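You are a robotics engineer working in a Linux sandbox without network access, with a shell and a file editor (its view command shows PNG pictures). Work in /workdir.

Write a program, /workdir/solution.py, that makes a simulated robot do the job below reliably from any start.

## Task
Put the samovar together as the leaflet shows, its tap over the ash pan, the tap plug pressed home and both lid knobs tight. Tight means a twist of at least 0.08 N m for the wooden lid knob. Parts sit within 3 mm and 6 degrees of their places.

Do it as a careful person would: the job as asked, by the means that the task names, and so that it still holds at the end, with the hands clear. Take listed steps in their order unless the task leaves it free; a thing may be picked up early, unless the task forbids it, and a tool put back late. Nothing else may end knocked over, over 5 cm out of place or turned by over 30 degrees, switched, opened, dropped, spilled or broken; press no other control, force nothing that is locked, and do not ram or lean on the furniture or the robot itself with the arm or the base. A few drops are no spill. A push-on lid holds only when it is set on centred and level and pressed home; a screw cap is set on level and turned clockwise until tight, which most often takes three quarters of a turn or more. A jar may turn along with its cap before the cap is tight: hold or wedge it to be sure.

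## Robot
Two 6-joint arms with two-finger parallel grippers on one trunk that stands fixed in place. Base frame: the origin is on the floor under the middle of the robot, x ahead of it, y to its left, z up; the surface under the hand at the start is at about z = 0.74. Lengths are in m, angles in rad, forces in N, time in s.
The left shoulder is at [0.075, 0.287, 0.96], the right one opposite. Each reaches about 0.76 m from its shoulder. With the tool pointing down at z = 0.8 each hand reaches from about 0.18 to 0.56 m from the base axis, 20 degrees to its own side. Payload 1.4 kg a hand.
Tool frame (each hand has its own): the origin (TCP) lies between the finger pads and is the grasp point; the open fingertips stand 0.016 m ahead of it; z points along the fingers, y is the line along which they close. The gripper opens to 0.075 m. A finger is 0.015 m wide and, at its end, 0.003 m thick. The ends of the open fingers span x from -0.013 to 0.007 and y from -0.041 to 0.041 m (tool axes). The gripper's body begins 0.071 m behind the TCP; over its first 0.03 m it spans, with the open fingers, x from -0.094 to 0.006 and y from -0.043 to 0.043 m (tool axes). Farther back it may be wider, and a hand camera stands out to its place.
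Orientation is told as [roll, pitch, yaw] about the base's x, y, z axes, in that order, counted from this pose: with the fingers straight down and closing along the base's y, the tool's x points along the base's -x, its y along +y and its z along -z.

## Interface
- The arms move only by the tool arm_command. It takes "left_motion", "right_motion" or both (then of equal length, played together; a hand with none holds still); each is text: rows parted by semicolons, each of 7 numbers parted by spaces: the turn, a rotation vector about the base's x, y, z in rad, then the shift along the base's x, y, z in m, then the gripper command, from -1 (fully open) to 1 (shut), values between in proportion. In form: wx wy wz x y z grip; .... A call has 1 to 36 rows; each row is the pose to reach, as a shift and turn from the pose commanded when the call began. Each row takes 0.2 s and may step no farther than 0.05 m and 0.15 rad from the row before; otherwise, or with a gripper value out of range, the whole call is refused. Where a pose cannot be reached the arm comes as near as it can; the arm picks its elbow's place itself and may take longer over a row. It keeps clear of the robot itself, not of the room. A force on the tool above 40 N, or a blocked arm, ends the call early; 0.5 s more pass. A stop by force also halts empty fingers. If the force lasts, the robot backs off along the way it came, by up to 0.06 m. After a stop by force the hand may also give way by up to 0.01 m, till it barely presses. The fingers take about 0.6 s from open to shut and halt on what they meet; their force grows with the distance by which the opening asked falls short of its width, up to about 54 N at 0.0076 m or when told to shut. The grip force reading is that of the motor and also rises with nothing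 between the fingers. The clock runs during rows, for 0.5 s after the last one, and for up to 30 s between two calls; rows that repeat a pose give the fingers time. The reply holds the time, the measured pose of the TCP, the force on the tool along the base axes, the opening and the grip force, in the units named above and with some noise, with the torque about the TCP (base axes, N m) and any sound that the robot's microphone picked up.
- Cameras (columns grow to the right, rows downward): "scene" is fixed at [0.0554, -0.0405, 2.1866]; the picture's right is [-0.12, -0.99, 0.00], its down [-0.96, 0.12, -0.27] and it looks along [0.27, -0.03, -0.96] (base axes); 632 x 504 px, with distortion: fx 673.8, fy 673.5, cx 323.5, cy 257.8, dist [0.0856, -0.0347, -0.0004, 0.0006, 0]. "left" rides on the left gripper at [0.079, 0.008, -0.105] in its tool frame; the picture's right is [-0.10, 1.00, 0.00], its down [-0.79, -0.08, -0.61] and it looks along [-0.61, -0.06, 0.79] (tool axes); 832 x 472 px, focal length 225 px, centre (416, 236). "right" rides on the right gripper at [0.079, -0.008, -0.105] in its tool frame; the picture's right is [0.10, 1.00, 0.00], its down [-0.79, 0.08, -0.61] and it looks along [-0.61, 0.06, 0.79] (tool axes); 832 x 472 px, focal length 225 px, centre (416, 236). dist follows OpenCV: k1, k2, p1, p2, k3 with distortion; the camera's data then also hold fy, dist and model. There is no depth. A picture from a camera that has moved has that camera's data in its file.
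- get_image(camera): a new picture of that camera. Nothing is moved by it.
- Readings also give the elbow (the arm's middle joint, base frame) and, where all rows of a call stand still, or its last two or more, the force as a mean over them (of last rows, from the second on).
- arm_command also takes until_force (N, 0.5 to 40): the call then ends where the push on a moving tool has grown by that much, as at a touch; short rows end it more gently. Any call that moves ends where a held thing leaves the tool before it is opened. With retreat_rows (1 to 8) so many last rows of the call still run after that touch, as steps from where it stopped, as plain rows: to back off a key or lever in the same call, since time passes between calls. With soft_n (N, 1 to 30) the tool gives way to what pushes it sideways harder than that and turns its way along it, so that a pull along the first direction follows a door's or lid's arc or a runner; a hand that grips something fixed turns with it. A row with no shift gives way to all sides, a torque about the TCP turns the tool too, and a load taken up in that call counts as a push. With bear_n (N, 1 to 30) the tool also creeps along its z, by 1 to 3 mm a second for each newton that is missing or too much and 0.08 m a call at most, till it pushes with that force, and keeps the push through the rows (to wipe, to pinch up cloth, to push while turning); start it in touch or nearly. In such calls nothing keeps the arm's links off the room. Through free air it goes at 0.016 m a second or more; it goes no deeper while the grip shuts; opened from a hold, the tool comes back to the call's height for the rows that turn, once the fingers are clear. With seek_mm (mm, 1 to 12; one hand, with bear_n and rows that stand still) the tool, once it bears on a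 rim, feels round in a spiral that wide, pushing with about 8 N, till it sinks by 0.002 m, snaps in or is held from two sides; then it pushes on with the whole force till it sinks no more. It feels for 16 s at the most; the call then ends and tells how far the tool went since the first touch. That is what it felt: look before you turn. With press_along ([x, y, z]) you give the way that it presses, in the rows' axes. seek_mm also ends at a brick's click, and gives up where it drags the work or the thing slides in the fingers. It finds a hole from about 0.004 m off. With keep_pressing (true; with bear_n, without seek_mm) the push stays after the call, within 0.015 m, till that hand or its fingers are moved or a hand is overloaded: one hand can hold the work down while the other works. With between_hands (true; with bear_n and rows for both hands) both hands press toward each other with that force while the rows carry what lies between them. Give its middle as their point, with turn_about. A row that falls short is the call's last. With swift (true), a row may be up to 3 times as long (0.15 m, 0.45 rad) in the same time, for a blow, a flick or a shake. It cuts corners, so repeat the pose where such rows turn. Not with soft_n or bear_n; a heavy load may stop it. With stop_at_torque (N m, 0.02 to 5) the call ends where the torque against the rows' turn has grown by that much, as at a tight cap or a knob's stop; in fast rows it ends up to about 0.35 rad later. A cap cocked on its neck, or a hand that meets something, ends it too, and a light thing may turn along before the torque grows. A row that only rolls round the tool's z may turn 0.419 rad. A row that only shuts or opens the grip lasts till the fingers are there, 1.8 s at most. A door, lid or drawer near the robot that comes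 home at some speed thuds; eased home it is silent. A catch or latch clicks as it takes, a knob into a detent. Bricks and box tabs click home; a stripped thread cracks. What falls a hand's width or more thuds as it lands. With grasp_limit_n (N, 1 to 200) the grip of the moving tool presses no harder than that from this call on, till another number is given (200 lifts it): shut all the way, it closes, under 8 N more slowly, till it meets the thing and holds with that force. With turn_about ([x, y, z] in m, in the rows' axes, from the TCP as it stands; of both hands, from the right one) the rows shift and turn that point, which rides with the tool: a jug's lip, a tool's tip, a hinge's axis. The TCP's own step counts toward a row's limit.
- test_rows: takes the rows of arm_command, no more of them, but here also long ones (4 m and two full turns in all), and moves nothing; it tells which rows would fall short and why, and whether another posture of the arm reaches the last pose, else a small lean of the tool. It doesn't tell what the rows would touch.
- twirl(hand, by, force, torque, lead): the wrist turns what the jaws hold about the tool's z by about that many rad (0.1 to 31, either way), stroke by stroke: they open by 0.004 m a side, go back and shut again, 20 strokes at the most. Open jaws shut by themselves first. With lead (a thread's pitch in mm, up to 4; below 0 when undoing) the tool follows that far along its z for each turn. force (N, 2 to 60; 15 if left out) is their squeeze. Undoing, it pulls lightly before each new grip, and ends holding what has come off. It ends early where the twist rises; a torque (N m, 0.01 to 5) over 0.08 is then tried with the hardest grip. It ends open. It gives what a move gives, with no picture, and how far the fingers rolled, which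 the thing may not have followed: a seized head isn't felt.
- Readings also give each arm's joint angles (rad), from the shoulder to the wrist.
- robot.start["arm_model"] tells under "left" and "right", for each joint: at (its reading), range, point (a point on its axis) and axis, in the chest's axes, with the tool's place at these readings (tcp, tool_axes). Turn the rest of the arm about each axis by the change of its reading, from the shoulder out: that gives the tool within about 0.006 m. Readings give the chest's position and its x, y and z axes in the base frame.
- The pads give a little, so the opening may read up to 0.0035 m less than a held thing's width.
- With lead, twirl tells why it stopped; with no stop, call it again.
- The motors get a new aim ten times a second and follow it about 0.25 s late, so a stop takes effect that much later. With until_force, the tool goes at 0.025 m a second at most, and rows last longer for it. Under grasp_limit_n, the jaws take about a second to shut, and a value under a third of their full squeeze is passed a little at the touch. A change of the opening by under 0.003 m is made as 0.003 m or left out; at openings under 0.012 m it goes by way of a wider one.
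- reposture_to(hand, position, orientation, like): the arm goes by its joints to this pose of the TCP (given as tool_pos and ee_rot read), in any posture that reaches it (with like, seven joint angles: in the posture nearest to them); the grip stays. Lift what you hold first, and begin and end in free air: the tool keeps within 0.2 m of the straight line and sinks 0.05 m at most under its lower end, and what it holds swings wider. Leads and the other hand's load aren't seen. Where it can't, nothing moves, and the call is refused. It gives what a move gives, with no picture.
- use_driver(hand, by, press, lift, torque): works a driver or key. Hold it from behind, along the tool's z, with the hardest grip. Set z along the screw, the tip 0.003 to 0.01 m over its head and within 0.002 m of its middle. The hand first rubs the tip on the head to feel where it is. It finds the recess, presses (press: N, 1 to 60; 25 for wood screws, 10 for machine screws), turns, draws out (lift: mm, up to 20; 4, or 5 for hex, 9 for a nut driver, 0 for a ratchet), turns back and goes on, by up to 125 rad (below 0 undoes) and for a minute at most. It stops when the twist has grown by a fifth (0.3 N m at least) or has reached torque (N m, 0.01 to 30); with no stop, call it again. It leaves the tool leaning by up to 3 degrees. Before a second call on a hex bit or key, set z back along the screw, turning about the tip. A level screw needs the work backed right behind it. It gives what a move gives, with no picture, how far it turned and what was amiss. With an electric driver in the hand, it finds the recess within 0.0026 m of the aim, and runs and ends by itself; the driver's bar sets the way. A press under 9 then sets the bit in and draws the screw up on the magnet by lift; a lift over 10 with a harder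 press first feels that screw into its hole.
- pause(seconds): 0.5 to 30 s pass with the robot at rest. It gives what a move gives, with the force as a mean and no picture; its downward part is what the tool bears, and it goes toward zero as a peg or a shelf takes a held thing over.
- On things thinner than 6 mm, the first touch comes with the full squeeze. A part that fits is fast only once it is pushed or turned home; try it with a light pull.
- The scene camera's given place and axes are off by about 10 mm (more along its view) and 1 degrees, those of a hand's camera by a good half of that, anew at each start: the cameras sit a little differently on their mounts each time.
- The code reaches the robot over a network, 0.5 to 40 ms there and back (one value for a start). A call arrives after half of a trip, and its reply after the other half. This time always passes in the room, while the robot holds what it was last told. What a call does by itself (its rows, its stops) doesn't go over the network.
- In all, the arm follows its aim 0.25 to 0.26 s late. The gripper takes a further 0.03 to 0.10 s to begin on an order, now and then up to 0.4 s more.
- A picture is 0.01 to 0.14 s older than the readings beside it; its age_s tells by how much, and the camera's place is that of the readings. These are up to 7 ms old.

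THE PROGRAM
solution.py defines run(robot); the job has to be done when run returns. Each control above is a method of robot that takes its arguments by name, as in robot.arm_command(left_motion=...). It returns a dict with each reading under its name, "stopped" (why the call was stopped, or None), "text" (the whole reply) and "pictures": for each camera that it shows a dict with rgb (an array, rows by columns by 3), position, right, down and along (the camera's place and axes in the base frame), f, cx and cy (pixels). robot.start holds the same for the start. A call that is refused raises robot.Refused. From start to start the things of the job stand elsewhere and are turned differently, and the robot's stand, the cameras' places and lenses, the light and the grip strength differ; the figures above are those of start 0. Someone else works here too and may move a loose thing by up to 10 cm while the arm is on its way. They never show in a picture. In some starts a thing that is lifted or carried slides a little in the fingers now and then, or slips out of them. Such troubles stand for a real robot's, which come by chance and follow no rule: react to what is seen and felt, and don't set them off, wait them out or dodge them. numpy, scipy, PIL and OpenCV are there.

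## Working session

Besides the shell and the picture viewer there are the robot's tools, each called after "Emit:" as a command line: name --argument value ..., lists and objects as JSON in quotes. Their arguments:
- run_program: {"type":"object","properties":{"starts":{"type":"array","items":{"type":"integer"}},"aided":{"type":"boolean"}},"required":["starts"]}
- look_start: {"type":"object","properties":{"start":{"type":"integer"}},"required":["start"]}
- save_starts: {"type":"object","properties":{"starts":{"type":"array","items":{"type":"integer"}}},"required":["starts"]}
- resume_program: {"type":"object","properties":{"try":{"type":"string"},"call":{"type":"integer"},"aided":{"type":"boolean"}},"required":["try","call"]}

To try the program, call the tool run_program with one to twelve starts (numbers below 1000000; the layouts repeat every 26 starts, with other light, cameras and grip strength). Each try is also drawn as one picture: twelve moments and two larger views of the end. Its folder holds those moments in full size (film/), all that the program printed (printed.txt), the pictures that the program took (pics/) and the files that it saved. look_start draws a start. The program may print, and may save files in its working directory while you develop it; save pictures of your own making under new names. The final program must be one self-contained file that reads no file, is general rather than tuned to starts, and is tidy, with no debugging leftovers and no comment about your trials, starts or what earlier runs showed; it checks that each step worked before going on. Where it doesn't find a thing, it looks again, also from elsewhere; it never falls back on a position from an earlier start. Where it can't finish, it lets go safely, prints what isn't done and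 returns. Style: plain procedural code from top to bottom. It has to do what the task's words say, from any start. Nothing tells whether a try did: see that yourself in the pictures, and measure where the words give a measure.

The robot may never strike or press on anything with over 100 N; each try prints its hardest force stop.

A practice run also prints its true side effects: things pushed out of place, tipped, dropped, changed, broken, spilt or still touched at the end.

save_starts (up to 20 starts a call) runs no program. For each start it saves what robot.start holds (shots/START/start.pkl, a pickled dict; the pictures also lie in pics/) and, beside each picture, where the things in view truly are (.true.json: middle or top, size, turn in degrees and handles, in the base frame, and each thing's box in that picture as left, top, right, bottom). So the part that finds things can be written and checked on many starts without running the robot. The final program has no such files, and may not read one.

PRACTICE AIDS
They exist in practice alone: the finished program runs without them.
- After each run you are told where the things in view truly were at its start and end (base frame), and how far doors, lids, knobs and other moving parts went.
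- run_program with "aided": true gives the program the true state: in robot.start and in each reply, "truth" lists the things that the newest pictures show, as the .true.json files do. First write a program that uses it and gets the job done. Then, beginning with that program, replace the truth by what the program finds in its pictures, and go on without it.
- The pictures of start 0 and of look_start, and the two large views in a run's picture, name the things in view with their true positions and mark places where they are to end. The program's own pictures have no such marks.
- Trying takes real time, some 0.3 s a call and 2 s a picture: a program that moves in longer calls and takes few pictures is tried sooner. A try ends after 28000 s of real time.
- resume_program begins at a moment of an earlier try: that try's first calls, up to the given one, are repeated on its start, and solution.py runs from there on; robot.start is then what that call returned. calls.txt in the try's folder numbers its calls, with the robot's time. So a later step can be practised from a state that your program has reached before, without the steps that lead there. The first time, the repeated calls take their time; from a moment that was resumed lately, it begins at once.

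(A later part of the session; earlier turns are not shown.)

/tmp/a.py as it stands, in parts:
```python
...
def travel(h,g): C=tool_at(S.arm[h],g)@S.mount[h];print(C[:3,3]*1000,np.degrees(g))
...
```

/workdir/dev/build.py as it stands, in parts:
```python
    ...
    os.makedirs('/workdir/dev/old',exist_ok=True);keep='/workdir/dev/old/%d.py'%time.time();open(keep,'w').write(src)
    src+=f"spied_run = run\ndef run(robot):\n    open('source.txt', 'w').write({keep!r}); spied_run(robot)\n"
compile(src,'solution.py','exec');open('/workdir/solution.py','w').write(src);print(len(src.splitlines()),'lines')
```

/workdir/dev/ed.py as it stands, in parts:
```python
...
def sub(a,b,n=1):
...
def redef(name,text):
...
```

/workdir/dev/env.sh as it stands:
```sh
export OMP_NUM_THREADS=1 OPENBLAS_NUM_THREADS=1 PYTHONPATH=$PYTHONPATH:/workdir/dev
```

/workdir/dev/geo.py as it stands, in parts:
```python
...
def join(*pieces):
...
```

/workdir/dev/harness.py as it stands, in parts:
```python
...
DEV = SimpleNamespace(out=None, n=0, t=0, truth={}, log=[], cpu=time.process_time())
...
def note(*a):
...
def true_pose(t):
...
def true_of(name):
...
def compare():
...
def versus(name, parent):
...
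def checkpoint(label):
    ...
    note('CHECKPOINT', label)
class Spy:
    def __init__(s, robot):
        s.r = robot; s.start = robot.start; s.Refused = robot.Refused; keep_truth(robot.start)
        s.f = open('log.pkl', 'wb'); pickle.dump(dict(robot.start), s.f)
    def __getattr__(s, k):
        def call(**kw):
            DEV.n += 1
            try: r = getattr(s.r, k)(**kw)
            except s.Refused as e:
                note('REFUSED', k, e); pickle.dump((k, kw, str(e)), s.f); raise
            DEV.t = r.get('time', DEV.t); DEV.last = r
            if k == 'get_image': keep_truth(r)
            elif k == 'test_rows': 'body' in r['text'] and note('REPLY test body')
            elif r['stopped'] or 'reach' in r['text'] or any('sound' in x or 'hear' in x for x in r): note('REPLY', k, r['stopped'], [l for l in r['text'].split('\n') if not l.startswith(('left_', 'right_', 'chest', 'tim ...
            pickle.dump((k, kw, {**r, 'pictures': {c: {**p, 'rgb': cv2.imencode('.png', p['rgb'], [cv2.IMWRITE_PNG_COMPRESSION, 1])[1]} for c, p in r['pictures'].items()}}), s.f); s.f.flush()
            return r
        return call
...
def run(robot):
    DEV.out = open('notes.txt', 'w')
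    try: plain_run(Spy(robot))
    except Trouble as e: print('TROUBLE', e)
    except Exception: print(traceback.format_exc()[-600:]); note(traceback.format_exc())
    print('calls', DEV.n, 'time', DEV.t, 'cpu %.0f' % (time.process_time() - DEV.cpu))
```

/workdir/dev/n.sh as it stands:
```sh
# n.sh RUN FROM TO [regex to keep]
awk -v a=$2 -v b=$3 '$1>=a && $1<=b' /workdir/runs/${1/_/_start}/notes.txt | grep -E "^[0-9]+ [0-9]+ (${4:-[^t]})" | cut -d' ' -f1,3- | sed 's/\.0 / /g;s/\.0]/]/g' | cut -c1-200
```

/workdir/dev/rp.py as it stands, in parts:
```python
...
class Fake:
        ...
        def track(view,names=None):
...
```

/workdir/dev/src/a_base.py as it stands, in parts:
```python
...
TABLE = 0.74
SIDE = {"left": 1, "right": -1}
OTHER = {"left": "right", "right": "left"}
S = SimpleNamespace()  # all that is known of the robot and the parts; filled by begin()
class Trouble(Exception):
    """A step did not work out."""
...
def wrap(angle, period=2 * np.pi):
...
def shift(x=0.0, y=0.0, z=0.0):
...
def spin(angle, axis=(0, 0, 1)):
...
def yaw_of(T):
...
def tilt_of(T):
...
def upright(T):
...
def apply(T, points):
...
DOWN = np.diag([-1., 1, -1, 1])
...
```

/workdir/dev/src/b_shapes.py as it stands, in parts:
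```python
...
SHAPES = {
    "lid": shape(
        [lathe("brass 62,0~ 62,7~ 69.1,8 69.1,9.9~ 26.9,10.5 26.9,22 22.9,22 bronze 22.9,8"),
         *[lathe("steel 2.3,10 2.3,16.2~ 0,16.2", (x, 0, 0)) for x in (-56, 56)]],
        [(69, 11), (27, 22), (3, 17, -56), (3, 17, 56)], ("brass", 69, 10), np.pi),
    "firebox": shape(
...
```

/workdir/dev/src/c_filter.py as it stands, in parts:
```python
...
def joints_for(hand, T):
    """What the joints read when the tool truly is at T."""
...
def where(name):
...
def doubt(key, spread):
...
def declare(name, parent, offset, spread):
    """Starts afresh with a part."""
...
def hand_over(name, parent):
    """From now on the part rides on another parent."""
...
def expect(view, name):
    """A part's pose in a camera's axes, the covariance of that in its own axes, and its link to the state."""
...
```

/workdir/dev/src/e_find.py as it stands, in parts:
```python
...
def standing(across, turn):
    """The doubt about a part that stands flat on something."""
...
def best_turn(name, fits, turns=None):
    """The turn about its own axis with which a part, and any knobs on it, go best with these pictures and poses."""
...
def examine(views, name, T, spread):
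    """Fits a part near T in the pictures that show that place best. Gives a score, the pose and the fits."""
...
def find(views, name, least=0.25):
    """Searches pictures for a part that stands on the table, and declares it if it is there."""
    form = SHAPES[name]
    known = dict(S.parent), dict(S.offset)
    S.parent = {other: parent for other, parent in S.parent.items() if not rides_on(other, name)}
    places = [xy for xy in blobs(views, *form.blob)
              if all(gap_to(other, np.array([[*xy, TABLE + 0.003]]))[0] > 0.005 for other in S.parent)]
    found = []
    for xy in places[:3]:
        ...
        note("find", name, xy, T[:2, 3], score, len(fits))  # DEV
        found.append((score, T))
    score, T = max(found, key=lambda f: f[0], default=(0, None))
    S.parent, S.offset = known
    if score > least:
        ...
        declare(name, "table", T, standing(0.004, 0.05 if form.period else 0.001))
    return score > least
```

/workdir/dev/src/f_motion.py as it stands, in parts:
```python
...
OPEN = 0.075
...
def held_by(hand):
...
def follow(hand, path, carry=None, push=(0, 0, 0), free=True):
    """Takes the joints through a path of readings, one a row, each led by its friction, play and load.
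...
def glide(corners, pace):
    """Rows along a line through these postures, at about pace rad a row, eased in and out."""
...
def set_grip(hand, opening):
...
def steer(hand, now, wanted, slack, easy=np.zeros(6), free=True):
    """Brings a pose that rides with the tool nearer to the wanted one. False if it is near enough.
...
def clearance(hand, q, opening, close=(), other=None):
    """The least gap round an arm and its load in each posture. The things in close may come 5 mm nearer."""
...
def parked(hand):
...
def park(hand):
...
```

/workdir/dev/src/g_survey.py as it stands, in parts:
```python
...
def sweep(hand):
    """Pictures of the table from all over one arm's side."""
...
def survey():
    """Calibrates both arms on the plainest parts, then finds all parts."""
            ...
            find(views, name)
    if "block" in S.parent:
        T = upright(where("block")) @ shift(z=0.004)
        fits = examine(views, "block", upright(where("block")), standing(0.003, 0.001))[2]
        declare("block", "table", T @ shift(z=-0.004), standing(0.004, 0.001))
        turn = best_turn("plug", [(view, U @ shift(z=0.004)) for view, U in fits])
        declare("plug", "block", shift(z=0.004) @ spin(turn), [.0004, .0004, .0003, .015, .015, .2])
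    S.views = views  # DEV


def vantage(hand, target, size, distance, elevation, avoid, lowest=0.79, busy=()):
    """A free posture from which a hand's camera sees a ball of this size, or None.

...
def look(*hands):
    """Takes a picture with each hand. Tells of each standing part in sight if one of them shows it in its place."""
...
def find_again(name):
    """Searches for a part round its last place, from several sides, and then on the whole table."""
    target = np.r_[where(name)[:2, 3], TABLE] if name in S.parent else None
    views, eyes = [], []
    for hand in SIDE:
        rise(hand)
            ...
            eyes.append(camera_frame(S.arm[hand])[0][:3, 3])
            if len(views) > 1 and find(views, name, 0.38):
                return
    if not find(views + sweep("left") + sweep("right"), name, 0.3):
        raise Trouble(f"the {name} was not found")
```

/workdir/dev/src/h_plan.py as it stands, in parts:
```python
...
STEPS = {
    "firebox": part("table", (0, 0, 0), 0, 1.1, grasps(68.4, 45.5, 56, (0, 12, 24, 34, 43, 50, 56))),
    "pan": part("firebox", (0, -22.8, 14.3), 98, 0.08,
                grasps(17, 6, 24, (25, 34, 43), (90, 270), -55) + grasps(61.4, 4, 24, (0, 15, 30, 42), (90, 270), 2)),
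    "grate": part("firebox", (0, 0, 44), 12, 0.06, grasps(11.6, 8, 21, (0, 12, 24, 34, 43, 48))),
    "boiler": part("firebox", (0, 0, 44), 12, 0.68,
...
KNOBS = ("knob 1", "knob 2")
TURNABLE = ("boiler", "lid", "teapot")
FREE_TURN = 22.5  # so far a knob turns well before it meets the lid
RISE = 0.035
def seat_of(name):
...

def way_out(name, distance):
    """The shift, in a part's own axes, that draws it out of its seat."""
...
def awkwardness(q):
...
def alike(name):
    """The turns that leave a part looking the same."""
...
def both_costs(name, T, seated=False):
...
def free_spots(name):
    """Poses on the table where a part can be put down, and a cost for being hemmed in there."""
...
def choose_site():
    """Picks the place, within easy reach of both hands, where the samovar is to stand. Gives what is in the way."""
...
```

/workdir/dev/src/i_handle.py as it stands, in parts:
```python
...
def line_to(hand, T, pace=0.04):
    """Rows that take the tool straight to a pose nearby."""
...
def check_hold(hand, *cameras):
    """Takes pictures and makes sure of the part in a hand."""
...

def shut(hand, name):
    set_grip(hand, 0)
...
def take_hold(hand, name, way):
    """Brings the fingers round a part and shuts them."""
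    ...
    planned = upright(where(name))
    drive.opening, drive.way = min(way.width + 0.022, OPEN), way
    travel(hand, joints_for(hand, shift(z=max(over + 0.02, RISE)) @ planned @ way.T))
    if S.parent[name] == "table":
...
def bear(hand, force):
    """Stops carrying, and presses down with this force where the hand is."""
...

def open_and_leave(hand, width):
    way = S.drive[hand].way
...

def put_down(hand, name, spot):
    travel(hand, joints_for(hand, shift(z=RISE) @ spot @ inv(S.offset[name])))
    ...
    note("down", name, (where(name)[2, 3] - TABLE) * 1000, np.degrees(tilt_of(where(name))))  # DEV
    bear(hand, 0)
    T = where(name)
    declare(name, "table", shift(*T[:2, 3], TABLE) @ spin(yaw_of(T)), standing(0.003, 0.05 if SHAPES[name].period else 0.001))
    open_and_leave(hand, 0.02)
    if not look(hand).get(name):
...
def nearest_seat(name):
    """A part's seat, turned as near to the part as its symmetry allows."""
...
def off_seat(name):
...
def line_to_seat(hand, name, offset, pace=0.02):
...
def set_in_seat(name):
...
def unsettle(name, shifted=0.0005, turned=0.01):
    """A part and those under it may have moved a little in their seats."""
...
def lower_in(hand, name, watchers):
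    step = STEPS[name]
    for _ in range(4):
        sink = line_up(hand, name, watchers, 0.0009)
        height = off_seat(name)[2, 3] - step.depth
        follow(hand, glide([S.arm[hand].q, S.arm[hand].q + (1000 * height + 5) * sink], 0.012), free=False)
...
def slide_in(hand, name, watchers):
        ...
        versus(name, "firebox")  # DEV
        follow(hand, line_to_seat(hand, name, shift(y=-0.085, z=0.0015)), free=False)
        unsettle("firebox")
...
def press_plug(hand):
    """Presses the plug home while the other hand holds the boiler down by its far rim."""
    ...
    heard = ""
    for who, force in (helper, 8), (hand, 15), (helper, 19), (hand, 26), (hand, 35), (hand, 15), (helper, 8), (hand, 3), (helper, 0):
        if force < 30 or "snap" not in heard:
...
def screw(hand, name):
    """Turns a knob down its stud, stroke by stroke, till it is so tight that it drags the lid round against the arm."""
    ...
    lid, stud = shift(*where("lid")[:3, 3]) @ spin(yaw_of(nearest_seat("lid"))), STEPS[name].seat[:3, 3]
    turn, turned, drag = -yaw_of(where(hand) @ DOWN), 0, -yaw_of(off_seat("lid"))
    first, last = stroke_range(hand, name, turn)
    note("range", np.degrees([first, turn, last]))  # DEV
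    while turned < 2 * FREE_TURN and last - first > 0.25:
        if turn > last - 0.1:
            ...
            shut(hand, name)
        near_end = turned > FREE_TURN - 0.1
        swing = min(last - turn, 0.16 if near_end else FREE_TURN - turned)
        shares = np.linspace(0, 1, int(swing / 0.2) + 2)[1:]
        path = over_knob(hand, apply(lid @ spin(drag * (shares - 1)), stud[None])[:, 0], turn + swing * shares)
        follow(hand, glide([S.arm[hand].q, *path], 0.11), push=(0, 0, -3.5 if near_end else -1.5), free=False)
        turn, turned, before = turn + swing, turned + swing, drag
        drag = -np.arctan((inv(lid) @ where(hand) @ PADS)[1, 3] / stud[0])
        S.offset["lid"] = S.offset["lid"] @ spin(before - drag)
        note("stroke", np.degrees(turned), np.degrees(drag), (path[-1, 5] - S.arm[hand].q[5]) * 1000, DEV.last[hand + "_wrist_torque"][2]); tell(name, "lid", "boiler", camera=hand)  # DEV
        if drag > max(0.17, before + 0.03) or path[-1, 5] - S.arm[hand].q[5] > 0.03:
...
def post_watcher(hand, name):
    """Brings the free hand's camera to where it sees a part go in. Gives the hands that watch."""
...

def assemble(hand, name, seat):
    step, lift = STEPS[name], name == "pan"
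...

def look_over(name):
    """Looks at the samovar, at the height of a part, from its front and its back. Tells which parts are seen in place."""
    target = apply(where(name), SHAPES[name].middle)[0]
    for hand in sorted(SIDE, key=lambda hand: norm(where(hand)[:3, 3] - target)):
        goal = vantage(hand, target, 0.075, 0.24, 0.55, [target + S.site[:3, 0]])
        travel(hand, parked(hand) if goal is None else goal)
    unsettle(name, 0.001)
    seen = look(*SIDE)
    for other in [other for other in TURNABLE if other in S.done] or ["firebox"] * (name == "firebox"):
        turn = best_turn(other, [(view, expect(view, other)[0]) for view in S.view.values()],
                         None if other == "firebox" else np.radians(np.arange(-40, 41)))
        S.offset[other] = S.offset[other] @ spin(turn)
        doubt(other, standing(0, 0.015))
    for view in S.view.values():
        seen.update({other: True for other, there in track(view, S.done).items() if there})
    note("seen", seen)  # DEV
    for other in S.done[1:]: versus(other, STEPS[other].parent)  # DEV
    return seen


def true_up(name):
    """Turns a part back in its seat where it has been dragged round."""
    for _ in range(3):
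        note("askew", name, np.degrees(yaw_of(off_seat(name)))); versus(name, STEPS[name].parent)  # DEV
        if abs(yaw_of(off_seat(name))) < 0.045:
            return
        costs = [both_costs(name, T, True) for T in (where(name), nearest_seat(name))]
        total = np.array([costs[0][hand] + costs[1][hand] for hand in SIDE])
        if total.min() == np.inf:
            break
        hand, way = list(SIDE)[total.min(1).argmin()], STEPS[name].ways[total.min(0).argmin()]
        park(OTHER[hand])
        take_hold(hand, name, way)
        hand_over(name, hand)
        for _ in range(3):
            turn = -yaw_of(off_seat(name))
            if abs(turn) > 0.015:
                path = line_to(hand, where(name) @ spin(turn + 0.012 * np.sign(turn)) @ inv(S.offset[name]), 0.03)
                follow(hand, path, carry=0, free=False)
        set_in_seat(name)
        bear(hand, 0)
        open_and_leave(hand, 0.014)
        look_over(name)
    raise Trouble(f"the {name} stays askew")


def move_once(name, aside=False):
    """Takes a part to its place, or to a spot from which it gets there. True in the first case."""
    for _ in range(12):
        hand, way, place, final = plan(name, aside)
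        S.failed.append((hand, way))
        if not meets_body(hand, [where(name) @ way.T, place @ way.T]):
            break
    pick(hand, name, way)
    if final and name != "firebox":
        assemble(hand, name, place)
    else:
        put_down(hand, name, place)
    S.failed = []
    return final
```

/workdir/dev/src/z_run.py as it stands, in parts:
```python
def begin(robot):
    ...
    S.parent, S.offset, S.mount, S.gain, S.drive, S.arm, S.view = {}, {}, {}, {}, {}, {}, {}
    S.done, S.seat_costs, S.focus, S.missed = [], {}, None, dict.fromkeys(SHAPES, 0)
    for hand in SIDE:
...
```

```bash
cd /workdir/dev; . env.sh; cat > e1.py <<'E'
from ed import *
sub('''    drive.opening, drive.way = min(way.width + 0.022, OPEN), way
''','''    drive.opening, drive.way = min(way.width + finger_room(name), OPEN), way
''')
sub('def shut(','''def finger_room(name):
    """How much wider than a part the fingers open; the boiler leaves little room by the plug and the knobs."""
    return 0.008 if name in ("plug", *KNOBS) and is_on(name) else 0.022


def shut(''')
sub('def way_out(','''def is_on(name):
    return name in STEPS and S.parent.get(name) == STEPS[name].parent != "table"


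def way_out(''')
redef('open_and_leave','''
def open_and_leave(hand, room):
    way = S.drive[hand].way
    bear(hand, 0)
    set_grip(hand, max(way.width, S.arm[hand].opening) + room)
    follow(hand, line_to(hand, shift(z=way.top - way.low + 0.018) @ where(hand)))
''')
sub('''    bear(hand, 0)
    T = where(name)
    declare(name, "table", shift(*T[:2, 3], TABLE) @ spin(yaw_of(T)), standing(0.003, 0.05 if SHAPES[name].period else 0.001))
''','''    bear(hand, 1)
    set_on_table(name)
''')
sub('def put_down(','''def set_on_table(name):
    T = where(name)
    declare(name, "table", shift(*T[:2, 3], TABLE) @ spin(yaw_of(T)), standing(0.003, 0.05 if SHAPES[name].period else 0.001))


def put_down(''')
sub(', (hand, 3), (helper, 0):',', (hand, 3):')
redef('assemble','''
def make_fast(hand, name):
    """Presses or screws a part that is in its seat, where that is called for, and lets go of it."""
    if name == "plug":
        press_plug(hand)
    if name in KNOBS:
        screw(hand, name)
    S.fast.add(name)
    open_and_leave(hand, min(finger_room(name), 0.016))


def assemble(hand, name, seat):
    step, lift = STEPS[name], name == "pan"
    travel(hand, joints_for(hand, seat @ way_out(name, step.depth + 0.02) @ shift(z=0.01 * lift) @ inv(S.offset[name])))
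    check_hold(hand)
    watchers = post_watcher(hand, name)
    check_hold(hand, *watchers)
    follow(hand, line_to_seat(hand, name, way_out(name, step.depth + 0.007) @ shift(z=0.002 * lift), 0.025))
    check_hold(hand, *watchers)
    (slide_in if name == "pan" else lower_in)(hand, name, watchers)
    set_in_seat(name)
    make_fast(hand, name)
''')
redef('look_over','''
def look_over(name):
    """Looks at the samovar, at the height of a part, from its front and its back. Tells which parts are seen in place."""
    target = np.r_[where("firebox")[:2, 3], apply(where(name), SHAPES[name].middle)[0, 2]]
    for hand in sorted(SIDE, key=lambda hand: norm(where(hand)[:3, 3] - target)):
        goal = vantage(hand, target, 0.075, 0.24, 0.55, [target + S.site[:3, 0]])
        travel(hand, parked(hand) if goal is None else goal)
    unsettle(name, 0.001)
    seen = look(*SIDE)
    for other in ["firebox"] if name == "firebox" else filter(is_on, TURNABLE):
        turn = best_turn(other, [(view, expect(view, other)[0]) for view in S.view.values()],
                         None if other == "firebox" else np.radians(np.arange(-45, 46)))
        S.offset[other] = S.offset[other] @ spin(turn)
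        doubt(other, standing(0, 0.015))
    for view in S.view.values():
        seen.update({other: True for other, there in track(view, ["firebox", *filter(is_on, STEPS)]).items() if there})
    note("unseen", [other for other in STEPS if is_on(other) and not seen.get(other)])  # DEV
    for other in filter(is_on, STEPS): versus(other, STEPS[other].parent)  # DEV
    return seen


def grip_in_seat(name):
    """Takes hold of a part that is on the samovar. Gives the hand."""
    costs = [both_costs(name, T, True) for T in (upright(where(name)), nearest_seat(name))]
    total = np.array([costs[0][hand] + costs[1][hand] for hand in SIDE])
    if total.min() == np.inf:
        raise Trouble(f"no hand can get at the {name}")
    hand = list(SIDE)[total.min(1).argmin()]
    park(OTHER[hand])
    take_hold(hand, name, STEPS[name].ways[total.min(0).argmin()])
    return hand
''')
redef('true_up','''
def true_up(name):
    """Turns a part back in its seat where it has been dragged round."""
    for attempt in range(4):
        if abs(yaw_of(off_seat(name))) < 0.045 + 0.01 * attempt:
            return
        note("askew", name, np.degrees(yaw_of(off_seat(name))))  # DEV
        hand = grip_in_seat(name)
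        hand_over(name, hand)
        try:
            for _ in range(3):
                turn = -yaw_of(off_seat(name))
                if abs(turn) > 0.015:
                    path = line_to(hand, where(name) @ spin(turn + 0.012 * np.sign(turn)) @ inv(S.offset[name]), 0.03)
                    follow(hand, path, carry=0, free=False)
        finally:
            set_in_seat(name)
        open_and_leave(hand, 0.014)
        look_over(name)
    raise Trouble(f"the {name} stays askew")


def sits(name):
    T = off_seat(name)
    if name == "firebox":
        return norm(T[:3, 3]) < 0.009 and abs(yaw_of(T)) < 0.12
    return norm(T[:2, 3]) < 0.004 and T[2, 3] < 0.003 and tilt_of(T) < 0.07


def verify(name):
    """Makes sure that a part is in its place, and that none under it has been turned."""
    note("placed", name)  # DEV
    if name in ("firebox", *KNOBS, "teapot", "cap") or not (look(*SIDE).get(name) and sits(name)):
        if not look_over(name).get(name):
            set_on_table(name)
            S.missed[name] = 2
            raise Trouble(f"the {name} is not seen in its place")
    versus(name, STEPS[name].parent)  # DEV
    if not sits(name):
        S.fast.discard(name)
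        raise Trouble(f"the {name} does not sit right")
    for other in filter(is_on, reversed(TURNABLE)):
        true_up(other)
''')
sub('''    turn, turned, drag = -yaw_of(where(hand) @ DOWN), 0, -yaw_of(off_seat("lid"))''','''    turn, drag = -yaw_of(where(hand) @ DOWN), -yaw_of(off_seat("lid"))''')
sub('while turned < 2 * FREE_TURN','while S.turned[name] < 2 * FREE_TURN')
sub('near_end = turned >','near_end = S.turned[name] >')
sub('FREE_TURN - turned)','FREE_TURN - S.turned[name])')
sub('''        turn, turned, before = turn + swing, turned + swing, drag
''','''        turn, before = turn + swing, drag
''')
sub('''        follow(hand, glide([S.arm[hand].q, *path], 0.11), push''','''        S.turned[name] += swing
        follow(hand, glide([S.arm[hand].q, *path], 0.11), push''')
sub('np.degrees(turned)','np.degrees(S.turned[name])')
sub('FREE_TURN = 22.5','FREE_TURN = 23.2')
sub('''    for _ in range(4):
        for _ in range(6):
            if not steer(hand, where(name) @ nose, seat_of(name) @ shift(y=-0.103, z=0.002) @ nose,''','''    for x, z in np.array([(0, 2.5), (0, 4.7), (0, 0.5), (2, 2.5), (-2, 2.5)]) / 1000:
        for _ in range(6):
            if not steer(hand, where(name) @ nose, seat_of(name) @ shift(x, -0.103, z) @ nose,''')
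sub('shift(y=-0.085, z=0.0015)','shift(x, -0.085, z)')
sub('''    S.done, S.seat_costs''','''    S.fast, S.turned = set(), dict.fromkeys(KNOBS, 0)
    S.done, S.seat_costs''')
redef('persist','''
def free_hand(hand):
    """After trouble: puts down what a hand carries, and lets go of what stands by itself."""
    name, drive = held_by(hand), S.drive[hand]
    if name and S.arm[hand].opening < 0.6 * drive.way.width:
        near = name != "firebox" and norm(off_seat(name)[:2, 3]) < 0.01
        (set_in_seat if near else set_on_table)(name)
        S.missed[name] = 2
    elif name:
        if name != "firebox" and norm(off_seat(name)[:3, 3]) < STEPS[name].depth + 0.02:
            follow(hand, line_to_seat(hand, name, way_out(name, STEPS[name].depth + 0.025)), carry=1, free=False)
        park(OTHER[hand])
        spots, costs = free_spots(name)
        spots, costs = (spots[:, None] @ spin(alike(name))).reshape(-1, 4, 4), np.repeat(costs, len(alike(name)))
        q = joints_for(hand, spots @ inv(S.offset[name]))
        best = np.argsort(costs + awkwardness(q) + 0.5 * norm(q - S.arm[hand].q, axis=1) + (spots[:, 0, 3] < 0.3))[:60]
        put_down(hand, name, spots[best[np.argmax(clearance(hand, q[best], OPEN, ["table"]) > 0.004)]])
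    if drive.opening == 0:
        open_and_leave(hand, 0.008)


def persist(name, aside=False):
    """Sees one step through, or gets a part out of the way, with new tries after trouble."""
    S.focus, S.failed = name, []
    checkpoint(name)  # DEV
    for _ in range(9):
        try:
            if S.parent.get(name) in SIDE and name == "plug" and S.arm[S.parent[name]].opening > 0.002:
                assemble(S.parent[name], name, nearest_seat(name))  # it cannot stand on the table
            for hand in SIDE:
                free_hand(hand)
            for other in SHAPES:
                if S.missed[other] > 1 and not is_on(other) and other not in S.done:
                    find_again(other)
            if is_on(name) and name not in S.fast:
                make_fast(grip_in_seat(name), name)
            if not is_on(name) and not move_once(name, aside) and not aside:
                continue
            if not aside:
                verify(name)
            return
        except Trouble as trouble:
            print(f"Trying again, since {trouble}.")
            note("TROUBLE", trouble)  # DEV
            DEV.troubles = getattr(DEV, "troubles", 0) + 1; assert DEV.troubles < 7  # DEV
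    raise Trouble(f"the {name} could not be put in its place")
''')
redef('run','''
def run(robot):
    begin(robot)
    try:
        survey()
        compare()  # DEV
        for name in choose_site():
            persist(name, aside=True)
        for name in list(STEPS)[len(S.done):]:
            persist(name)
            S.done.append(name)
    except Trouble as trouble:
        print(f"Stopping, since {trouble}. Not done:", ", ".join(name for name in STEPS if name not in S.done))
    for step, hand in product((free_hand, park), SIDE):
        try:
            step(hand)
        except Trouble as trouble:
            print(f"The {hand} hand is not clear, since {trouble}.")
''')
sub('''    S.views = views  # DEV
''','''    S.views = views  # DEV
    for name in SHAPES:
        if name not in S.parent:
            find_again(name)
''')
sub('''    if "block" in S.parent:
        T = upright(where("block")) @ shift(z=0.004)
        fits = examine(views, "block", upright(where("block")), standing(0.003, 0.001))[2]
        declare("block", "table", T @ shift(z=-0.004), standing(0.004, 0.001))
        turn = best_turn("plug", [(view, U @ shift(z=0.004)) for view, U in fits])
        declare("plug", "block", shift(z=0.004) @ spin(turn), [.0004, .0004, .0003, .015, .015, .2])
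''','')
sub('''        found.append((score, T))
    score, T = max(found, key=lambda f: f[0], default=(0, None))''','''        found.append((score, T, fits))
    score, T, fits = max(found, key=lambda f: f[0], default=(0, None, None))''')
sub('''    return score > least
''','''        if name == "block" and S.parent.get("plug", "block") == "block":
            turn = best_turn("plug", [(view, U @ shift(z=0.004)) for view, U in fits])
            declare("plug", "block", shift(z=0.004) @ spin(turn), [.0004, .0004, .0003, .015, .015, .2])
            S.missed["plug"] = 0
    return score > least
''')
sub('''    target = np.r_[where(name)[:2, 3], TABLE] if name in S.parent else None
''','''    target = np.r_[where(name)[:2, 3], TABLE] if name in S.parent else None
    sought = "block" if name == "plug" and S.parent.get(name, "block") == "block" else name
''')
sub('find(views, name, 0.38)','find(views, sought, 0.38)')
sub('sweep("right"), name, 0.3)','sweep("right"), sought, 0.3)')
sub('''    print('calls', DEV.n''','''    try: verdict()
    except Exception: print(traceback.format_exc()[-200:])
    print('calls', DEV.n''')
sub('class Spy:','''def verdict():
    out = []
    for n in S.done[1:]:
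        p = STEPS[n].parent; P = true_pose(true_of(p))
        if p == 'crown': P = shift(*P[:3, 3]) @ spin(yaw_of(true_pose(true_of('boiler'))))
        if p == 'lid': P = P @ spin(np.pi * (abs(wrap(yaw_of(P) - yaw_of(where('lid')))) > 1.57))
        a = inv(P @ STEPS[n].seat) @ true_pose(true_of(n)); d = norm(a[:3, 3]) * 1000; y = np.degrees(wrap(yaw_of(a), SHAPES[n].period or 1e-9)); t = true_of(n)['tilt']
        note('VERDICT', n, a[:3, 3] * 1000, y, t)
        if d > 2.3 or abs(y) > 3.5 or t > 2: out.append('%s %s %.0fdeg tilt%.0f' % (n, a[:3, 3] * 1000, y, t))
    print('done', len(S.done), 'off:', *out)
class Spy:''')
E
python e1.py; python build.py
```

```text
1950 lines
```

Emit:
run_program --starts '[5,14]' --aided true

```text
start 5: the program ran to its end; ended at 975 s after 590 calls; force stops 0; side effects: none; picture: runs/024_start5/film.png
truly, at the start (base frame, m): samovar firebox middle [0.513, 0.044, 0.768], turned 4.0 degrees; ash pan middle [0.387, 0.243, 0.752], turned 141.0 degrees; fire grate middle [0.579, 0.508, 0.75], turned 32.0 degrees; brass boiler middle [0.625, 0.283, 0.826], turned -20.0 degrees; boiler lid middle [0.487, -0.173, 0.751], turned -27.0 degrees; teapot crown middle [0.318, -0.079, 0.759], turned 167.0 degrees; enamel teapot middle [0.541, -0.392, 0.778], turned 162.0 degrees; tea strainer middle [0.345, -0.286, 0.756], turned 180.0 degrees; enamel teapot lid middle [0.303, -0.204, 0.754], turned 145.0 degrees; tap plug middle [0.407, 0.417, 0.769], turned -101.0 degrees; wooden lid knob middle [0.333, 0.394, 0.751], turned -47.0 degrees; wooden lid knob middle [0.283, 0.317, 0.751], turned -56.0 degrees; key block middle [0.407, 0.417, 0.748], turned -101.0 degrees
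truly, at the end (base frame, m): samovar firebox middle [0.32, 0.081, 0.768], turned -180.0 degrees; ash pan middle [0.32, 0.104, 0.766], turned -180.0 degrees; brass boiler middle [0.318, 0.107, 0.87], turned -177.0 degrees; boiler lid middle [0.495, 0.245, 0.751], turned 26.0 degrees; teapot crown middle [0.318, -0.079, 0.759], turned 167.0 degrees; enamel teapot middle [0.541, -0.392, 0.778], turned 162.0 degrees; tea strainer middle [0.345, -0.286, 0.756], turned 180.0 degrees; enamel teapot lid middle [0.303, -0.204, 0.754], turned 145.0 degrees; tap plug middle [0.315, 0.175, 0.857], turned -177.0 degrees; wooden lid knob middle [0.445, 0.221, 0.764], turned -78.0 degrees; wooden lid knob middle [0.545, 0.27, 0.761], turned 105.0 degrees; key block middle [0.409, 0.417, 0.748], turned -101.0 degrees
gauge [-11.7 -0.4 -2.9] median 2.1 teapot(7mm 0deg) strainer(4mm -0deg) missing []
Trying again, since the left arm stopped: stopped in row 4 (left hand): the held thing left the tool; the commanded pose is now the measured one.
Trying again, since the knob 2 does not go in.
Trying again, since the knob 2 is not where it was put.
Trying again, since the knob 2 is not where it was.
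Trying again, since the knob 2 is not where it was.
Trying again, since the knob 2 is not where it was.
Trying again, since the knob 2 is not where it was.
aise Trouble(f"the {name} is not where it was")
<run_path>.Trouble: the knob 2 is not where it was

During handling of the above exception, another exception occurred:

Traceback (most recent call last):
  File "solution.py", line 1942, in run
    try: plain_run(Spy(robot))
         ~~~~~~~~~^^^^^^^^^^^^
  File "solution.py", line 1860, in run
    persist(name)
    ~~~~~~~^^^^^^
  File "solution.py", line 1848, in persist
    DEV.troubles = getattr(DEV, "troubles", 0) + 1; assert DEV.troubles < 7  # DEV
                                                           ^^^^^^^^^^^^^^^^
AssertionError

done 7 off: lid [-184.0 -154.5 -172.7] 23deg tilt0 knob 1 [111.5 -0.3 2.8] -0deg tilt0
calls 590 time 974.5 cpu 99

start 14: the program ran to its end; ended at 335 s after 210 calls; force stops 0; side effects: sam key is still touched; picture: runs/024_start14/film.png
truly, at the start (base frame, m): samovar firebox middle [0.522, -0.014, 0.768], turned 14.0 degrees; ash pan middle [0.396, 0.169, 0.752], turned -85.0 degrees; fire grate middle [0.453, 0.433, 0.75], turned -99.0 degrees; brass boiler middle [0.618, 0.226, 0.826], turned -61.0 degrees; boiler lid middle [0.531, -0.179, 0.751], turned -86.0 degrees; teapot crown middle [0.39, 0.027, 0.759], turned -51.0 degrees; enamel teapot middle [0.554, -0.371, 0.778], turned -112.0 degrees; tea strainer middle [0.37, -0.376, 0.756], turned 167.0 degrees; enamel teapot lid middle [0.378, -0.155, 0.754], turned -26.0 degrees; tap plug middle [0.437, 0.319, 0.769], turned -96.0 degrees; wooden lid knob middle [0.311, 0.317, 0.751], turned -164.0 degrees; wooden lid knob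 middle [0.363, 0.261, 0.751], turned 89.0 degrees; key block middle [0.437, 0.319, 0.748], turned -96.0 degrees
truly, at the end (base frame, m): samovar firebox middle [0.339, -0.094, 0.768], turned -165.0 degrees; ash pan middle [0.335, -0.071, 0.766], turned -165.0 degrees; brass boiler middle [0.331, -0.071, 0.87], turned -165.0 degrees; boiler lid middle [0.531, -0.179, 0.751], turned -86.0 degrees; teapot crown middle [0.39, 0.027, 0.759], turned -51.0 degrees; enamel teapot middle [0.554, -0.371, 0.778], turned -112.0 degrees; tea strainer middle [0.37, -0.376, 0.756], turned 167.0 degrees; enamel teapot lid middle [0.437, -0.297, 0.754], turned -41.0 degrees; tap plug middle [0.312, -0.005, 0.895], turned -165.0 degrees; wooden lid knob middle [0.311, 0.317, 0.751], turned -164.0 degrees; wooden lid knob middle [0.363, 0.261, 0.751], turned 89.0 degrees; key block middle [0.441, 0.319, 0.748], turned -95.0 degrees
gauge [-8.2 0.3 1.5] median 1.3 teapot(6mm 0deg) plug(2mm -9deg) missing []
Trying again, since the right arm stopped: out of reach.
Trying again, since the right arm stopped: out of reach.
Trying again, since the right arm stopped: out of reach.
Trying again, since the right arm stopped: out of reach.
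Trying again, since the right arm stopped: out of reach.
Trying again, since the right arm stopped: out of reach.
Trying again, since the right arm stopped: out of reach.
uble(f"the {hand} arm stopped: {stopped}")
<run_path>.Trouble: the right arm stopped: out of reach

During handling of the above exception, another exception occurred:

Traceback (most recent call last):
  File "solution.py", line 1942, in run
    try: plain_run(Spy(robot))
         ~~~~~~~~~^^^^^^^^^^^^
  File "solution.py", line 1860, in run
    persist(name)
    ~~~~~~~^^^^^^
  File "solution.py", line 1848, in persist
    DEV.troubles = getattr(DEV, "troubles", 0) + 1; assert DEV.troubles < 7  # DEV
                                                           ^^^^^^^^^^^^^^^^
AssertionError

done 4 off: boiler [1.8 1.7 0.0] 0deg tilt0
calls 210 time 334.8 cpu 57
```

```bash
cd /workdir/dev; . env.sh; ./n.sh 024_14 185 210 'site|plan|versus|REPLY|vantage|follow|grip|track (plug|block)|hold' | head -32;  grep -h REPLY ../runs/024_start14/notes.txt | head -2 | cut -c1-400; echo;  ./n.sh 024_5 370 560 'range|plan|versus (knob|lid|boil)|REPLY|entered|stroke|placed|askew|turn|TROUBLE|unseen|grip|hold' | awk '!/stroke/ || $3>1420' | cut -c1-130| head -75
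```

```text
185 follow left 17 [-1 -2 -11 4 6 1] [1 1 1 -1 -1 -1] 0.66
186 track plug True 0.47 0.87 1.00 103.94 1.13 [-1.1 0.9 -0.3 0.1 0.6 -0.1]
186 track block True 0.71 0.96 0.90 209.09 0.42 [-0.2 -0 0 0.6 0.5 -0]
187 follow left 4 [0 3 -3 3 0 3] [-1 1 1 -1 1 1] 0.65
188 track plug True 0.45 0.83 1.00 111.11 0.72 [-0.2 -0.4 0 -0.7 0.1 -0.7]
188 track block True 0.72 0.96 0.89 210.84 0.31 [0.1 -0.1 0.1 0.3 -0.2 -0.1]
189 follow left 4 [-1 0 -4 3 1 4] [-1 1 1 -1 1 1] 0.66
190 track plug True 0.44 0.69 1.00 122.88 0.23 [-0 0.1 -0.1 0.3 -0.5 0]
190 track block True 0.71 0.96 0.82 191.03 0.26 [-0.1 0.1 -0 0.4 0.1 0]
191 grip plug 5.10 5.50 56.80
192 track plug False 0.30 0.69 0.34 29.63 0.22 [-0.2 0 -0 0.6 -0.6 0.5]
192 track block True 0.71 0.95 0.79 199.54 0.35 [0 0.1 0.1 0.5 -0.2 0.1]
193 follow left 7 [-0 3 2 5 -0 3] [-1 -1 -1 1 0.5 -1] 0.02
194 track block True 0.60 0.90 0.91 220.74 3.26 [2.6 0.3 0.2 0.9 -3 -0.2]
194 track plug True 0.70 0.97 0.28 51.18 1.29 [1.3 0.1 3 0.6 -10.1 0]
194 hold plug 5.00 [-1.1 -0 4.3] [-0.1 3.6 0] tilt 3.51 z 42.53 mass 0.02
195 follow left 17 [-2 -6 1 -4 -4 0] [-1 1 -1 1 -1 1] 0.02
196 track block True 0.62 0.83 1.00 143.69 2.48 [2 -0.4 -0.4 -0.5 -0.9 -3.3]
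196 track plug True 0.54 0.88 0.30 49.86 0.53 [-0.3 0 -0.5 1.4 16.9 0.1]
196 hold plug 5.00 [-1.5 -0 3.7] [-0 4.6 0] tilt 1.20 z 130.24 mass 0.02
196 vantage right 0.33 20.57 3.40
197 REPLY arm_command None ["right hand out of reach, approached as far as the arm can: row 17 (row 17: the arm would meet the robot's body; short by 0.005 m and 0.017 rad)", "right joints allow a tur
198 follow left 3 [1 3 -1 -2 1 2] [-1 -1 1 -1 -1 -1] 0.02
199 track block True 0.60 0.81 1.00 140.37 2.12 [1.4 -0.3 -0.1 -0.2 -0.7 -2.2]
199 hold plug 5.00 [-1.5 -0 3.7] [-0 4.6 0] tilt 0.21 z 132.85 mass 0.02
199 vantage right 0.33 20.57 3.42
200 REPLY arm_command None ["right hand out of reach, approached as far as the arm can: row 1 (row 1: the arm would meet the robot's body; short by 0.006 m and 0.052 rad)", "right joints allow a turn 
201 track block True 0.61 0.81 1.00 140.75 1.42 [0.7 -0.2 -0.1 -0.2 -0.3 -1]
201 hold plug 5.00 [-1.5 -0 3.6] [-0 4.6 0] tilt 0.29 z 132.40 mass 0.02
201 vantage right 0.33 20.56 3.43
202 REPLY arm_command None ["right hand out of reach, approached as far as the arm can: row 1 (row 1: the arm would meet the robot's body; short by 0.007 m and 0.052 rad)", "right joints allow a turn 
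203 track block True 0.63 0.82 1.00 140.61 1.11 [0.4 -0.1 0 0.1 -0.3 -0.6]
197 324 REPLY arm_command None ["right hand out of reach, approached as far as the arm can: row 17 (row 17: the arm would meet the robot's body; short by 0.005 m and 0.017 rad)", "right joints allow a turn about the tool's z of: [1.92, 0.0]"]
200 327 REPLY arm_command None ["right hand out of reach, approached as far as the arm can: row 1 (row 1: the arm would meet the robot's body; short by 0.006 m and 0.052 rad)", "right joints allow a turn about the tool's z of: [1.92, 0.0]"]

370 grip knob 1 22.60 23.80 54.90
378 versus lid true [-0.6 -2 129] yaw 178 tilt 0 mine [-0.2 -1 129.1] [-0.1 -0.2 -1.8]
379 grip knob 1 22.40 23.80 55.30
387 versus lid true [0.3 -2 129] yaw 176 tilt 0 mine [0.4 -1.1 129.2] [-0.1 -0.2 -2.9]
388 grip knob 1 22.40 23.80 55.10
396 versus lid true [0.3 -2 129] yaw 175 tilt 0 mine [0.1 -1.8 129.1] [-0.1 -0.2 -5.4]
397 grip knob 1 22.40 23.80 55.10
405 versus lid true [0.3 -1 129] yaw 173 tilt 0 mine [0.2 -1.9 129.1] [-0.1 -0.2 -7.6]
406 grip knob 1 22.40 23.80 54.90
414 versus lid true [0.7 -1 129] yaw 172 tilt 0 mine [0.3 -1.9 129.1] [-0.1 -0.2 -8.3]
415 grip knob 1 22.40 23.80 54.60
430 versus lid true [0.7 -1 129] yaw 173 tilt 0 mine [0.7 -1.8 129] [-0.1 -0.2 -7.9]
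431 grip knob 1 22.60 23.80 55.00
433 stroke 1420.94 1.16 14.66 0.12
434 stroke 1430.10 0.26 14.32 0.17
435 stroke 1439.27 0.85 15.17 0.25
436 stroke 1448.44 3.54 30.45 0.30
439 placed knob 1
443 turn boiler 0.00 0.00 [-191.5 -242.3 -242.7]
443 turn lid 0.00 0.00 [-114.1 -117.9 -121.7]
443 unseen ['grate']
443 versus boiler true [-0.4 -2 44] yaw 3 tilt 0 mine [-0.5 -1.9 44.6] [0.2 0.2 2.5]
443 versus lid true [0.3 -1 129] yaw 171 tilt 0 mine [0.2 -1.5 128.8] [0.1 -0.3 -5.5]
443 versus knob 1 true [56.3 -0.1 10] yaw 79 tilt 0 mine [-56 2.9 11.1] [0.1 0.5 0]
443 versus knob 1 true [56.3 -0.1 10] yaw 79 tilt 0 mine [-56 2.9 11.1] [0.1 0.5 0]
443 askew lid -5.48
451 grip lid 55.00 55.00 55.10
459 turn boiler 0.00 0.00 [-135.7 -161.3 -173.6]
459 turn lid 1.00 3.94 [-1.6 -69 -70.8]
459 unseen ['pan', 'grate']
459 versus boiler true [-0.4 -2 44] yaw 3 tilt 0 mine [-0.2 -1.8 44.6] [0.1 0.1 2.4]
459 versus lid true [1.4 1 129] yaw -180 tilt 0 mine [1.4 1.6 128] [0 -0.4 1.2]
459 versus knob 1 true [56 -0.9 10] yaw 79 tilt 0 mine [-55.8 0.8 11.2] [0.1 0.4 0]
459 plan knob 2 -1.26 left 0.00 True [25.2 7.5] [20 30 30 28 2 5] [-46 16 4 69 4 -5]
468 grip knob 2 22.40 23.80 55.20
471 hold knob 2 22.40 [0.2 0.1 -0.3] [-0 -0.1 0.2] tilt 0.31 z 35.34 mass 0.01
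473 hold knob 2 22.40 [0.2 0.1 -0.3] [-0 -0.1 0.2] tilt 0.27 z 207.52 mass 0.01
476 hold knob 2 22.40 [0.1 0 -0.1] [-0 -0.1 0.2] tilt 0.23 z 207.65 mass 0.01
479 hold knob 2 22.40 [-0 0 0] [-0 -0.1 0.2] tilt 0.24 z 198.07 mass 0.01
482 hold knob 2 22.40 [-0.1 -0 0] [0 -0.1 0.2] tilt 1.12 z 193.69 mass 0.01
482 versus knob 2 true [-55.2 -2.1 19] yaw -107 tilt 1 mine [55.4 0.5 21.2] [1.1 -0.7 120.1]
483 entered [-1.3 0.2 3.8]
487 versus knob 2 true [-56.1 -0.1 13] yaw -107 tilt 0 mine [56.6 -1.2 14.8] [0 -0.2 120]
490 hold knob 2 22.40 [-0.1 -0 0.1] [0 -0.1 0.2] tilt 0.21 z 192.43 mass 0.01
493 hold knob 2 22.40 [-0.1 -0 0.1] [0 -0.2 0.2] tilt 0.70 z 191.75 mass 0.01
496 hold knob 2 22.40 [-0.1 -0 0.1] [0 -0.2 0.2] tilt 0.68 z 189.87 mass 0.01
499 hold knob 2 22.40 [-0.2 -0 0.1] [0 -0.2 0.2] tilt 1.21 z 192.82 mass 0.01
499 versus knob 2 true [-56.1 0.9 14] yaw -107 tilt 1 mine [55.9 -0.2 20.3] [1.1 -0.7 120.3]
500 entered [-0.9 -0.3 4.5]
504 versus knob 2 true [-56.1 -0.1 13] yaw -107 tilt 0 mine [56.6 -1 15] [-0.2 -0.1 119.9]
507 hold knob 2 22.40 [-0.1 -0 0.1] [0.1 -0.2 0.2] tilt 0.35 z 196.64 mass 0.01
510 hold knob 2 22.40 [-0.2 -0 0.1] [0.1 -0.3 0.2] tilt 0.96 z 193.19 mass 0.01
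513 hold knob 2 22.40 [-0.2 -0 0.1] [0.1 -0.3 0.2] tilt 1.81 z 194.05 mass 0.01
516 hold knob 2 22.40 [-0.2 -0 0.1] [0.1 -0.3 0.2] tilt 0.80 z 192.81 mass 0.01
519 hold knob 2 22.40 [-0.2 -0 0.1] [0.1 -0.3 0.2] tilt 0.84 z 193.00 mass 0.01
522 hold knob 2 22.40 [-0.2 -0 0.1] [0.1 -0.3 0.2] tilt 1.25 z 194.12 mass 0.01
525 hold knob 2 22.40 [-0.2 -0 0.1] [0.1 -0.4 0.2] tilt 1.06 z 193.78 mass 0.01
525 versus knob 2 true [-56.4 -0.1 13] yaw -110 tilt 1 mine [55.2 0.6 21.1] [1.1 -0.2 119.8]
526 entered [0.5 0.5 5.1]
530 versus knob 2 true [-56.4 -0.1 13] yaw -110 tilt 0 mine [57 -0.3 15.2] [0.5 0 117.6]
533 hold knob 2 22.40 [-0.2 -0 0.2] [0.1 -0.4 0.2] tilt 0.38 z 197.02 mass 0.01
536 hold knob 2 22.40 [-0.2 -0 0.2] [0.2 -0.4 0.2] tilt 0.83 z 193.69 mass 0.01
539 hold knob 2 22.40 [-0.2 -0 0.2] [0.2 -0.4 0.2] tilt 0.81 z 193.42 mass 0.01
542 hold knob 2 22.40 [-0.2 -0 0.1] [0.2 -0.4 0.2] tilt 0.95 z 193.93 mass 0.01
545 hold knob 2 22.40 [-0.2 -0 0.1] [0.2 -0.5 0.2] tilt 1.19 z 193.43 mass 0.01
545 versus knob 2 true [-56.2 0.9 14] yaw -109 tilt 1 mine [55.7 -0 20.8] [1 -0.6 118.2]
546 entered [-0.8 0.5 4.8]
550 versus knob 2 true [-55.3 -0.2 13] yaw -109 tilt 0 mine [56.5 -1.1 15] [-0.3 -0.1 117.9]
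553 hold knob 2 22.40 [-0.2 -0 0.1] [0.2 -0.5 0.2] tilt 0.10 z 195.41 mass 0.01
553 TROUBLE the knob 2 does not go in
557 hold knob 2 22.40 [-0.2 -0 0.1] [0.2 -0.5 0.2] tilt 0.65 z 33.27 mass 0.01
```

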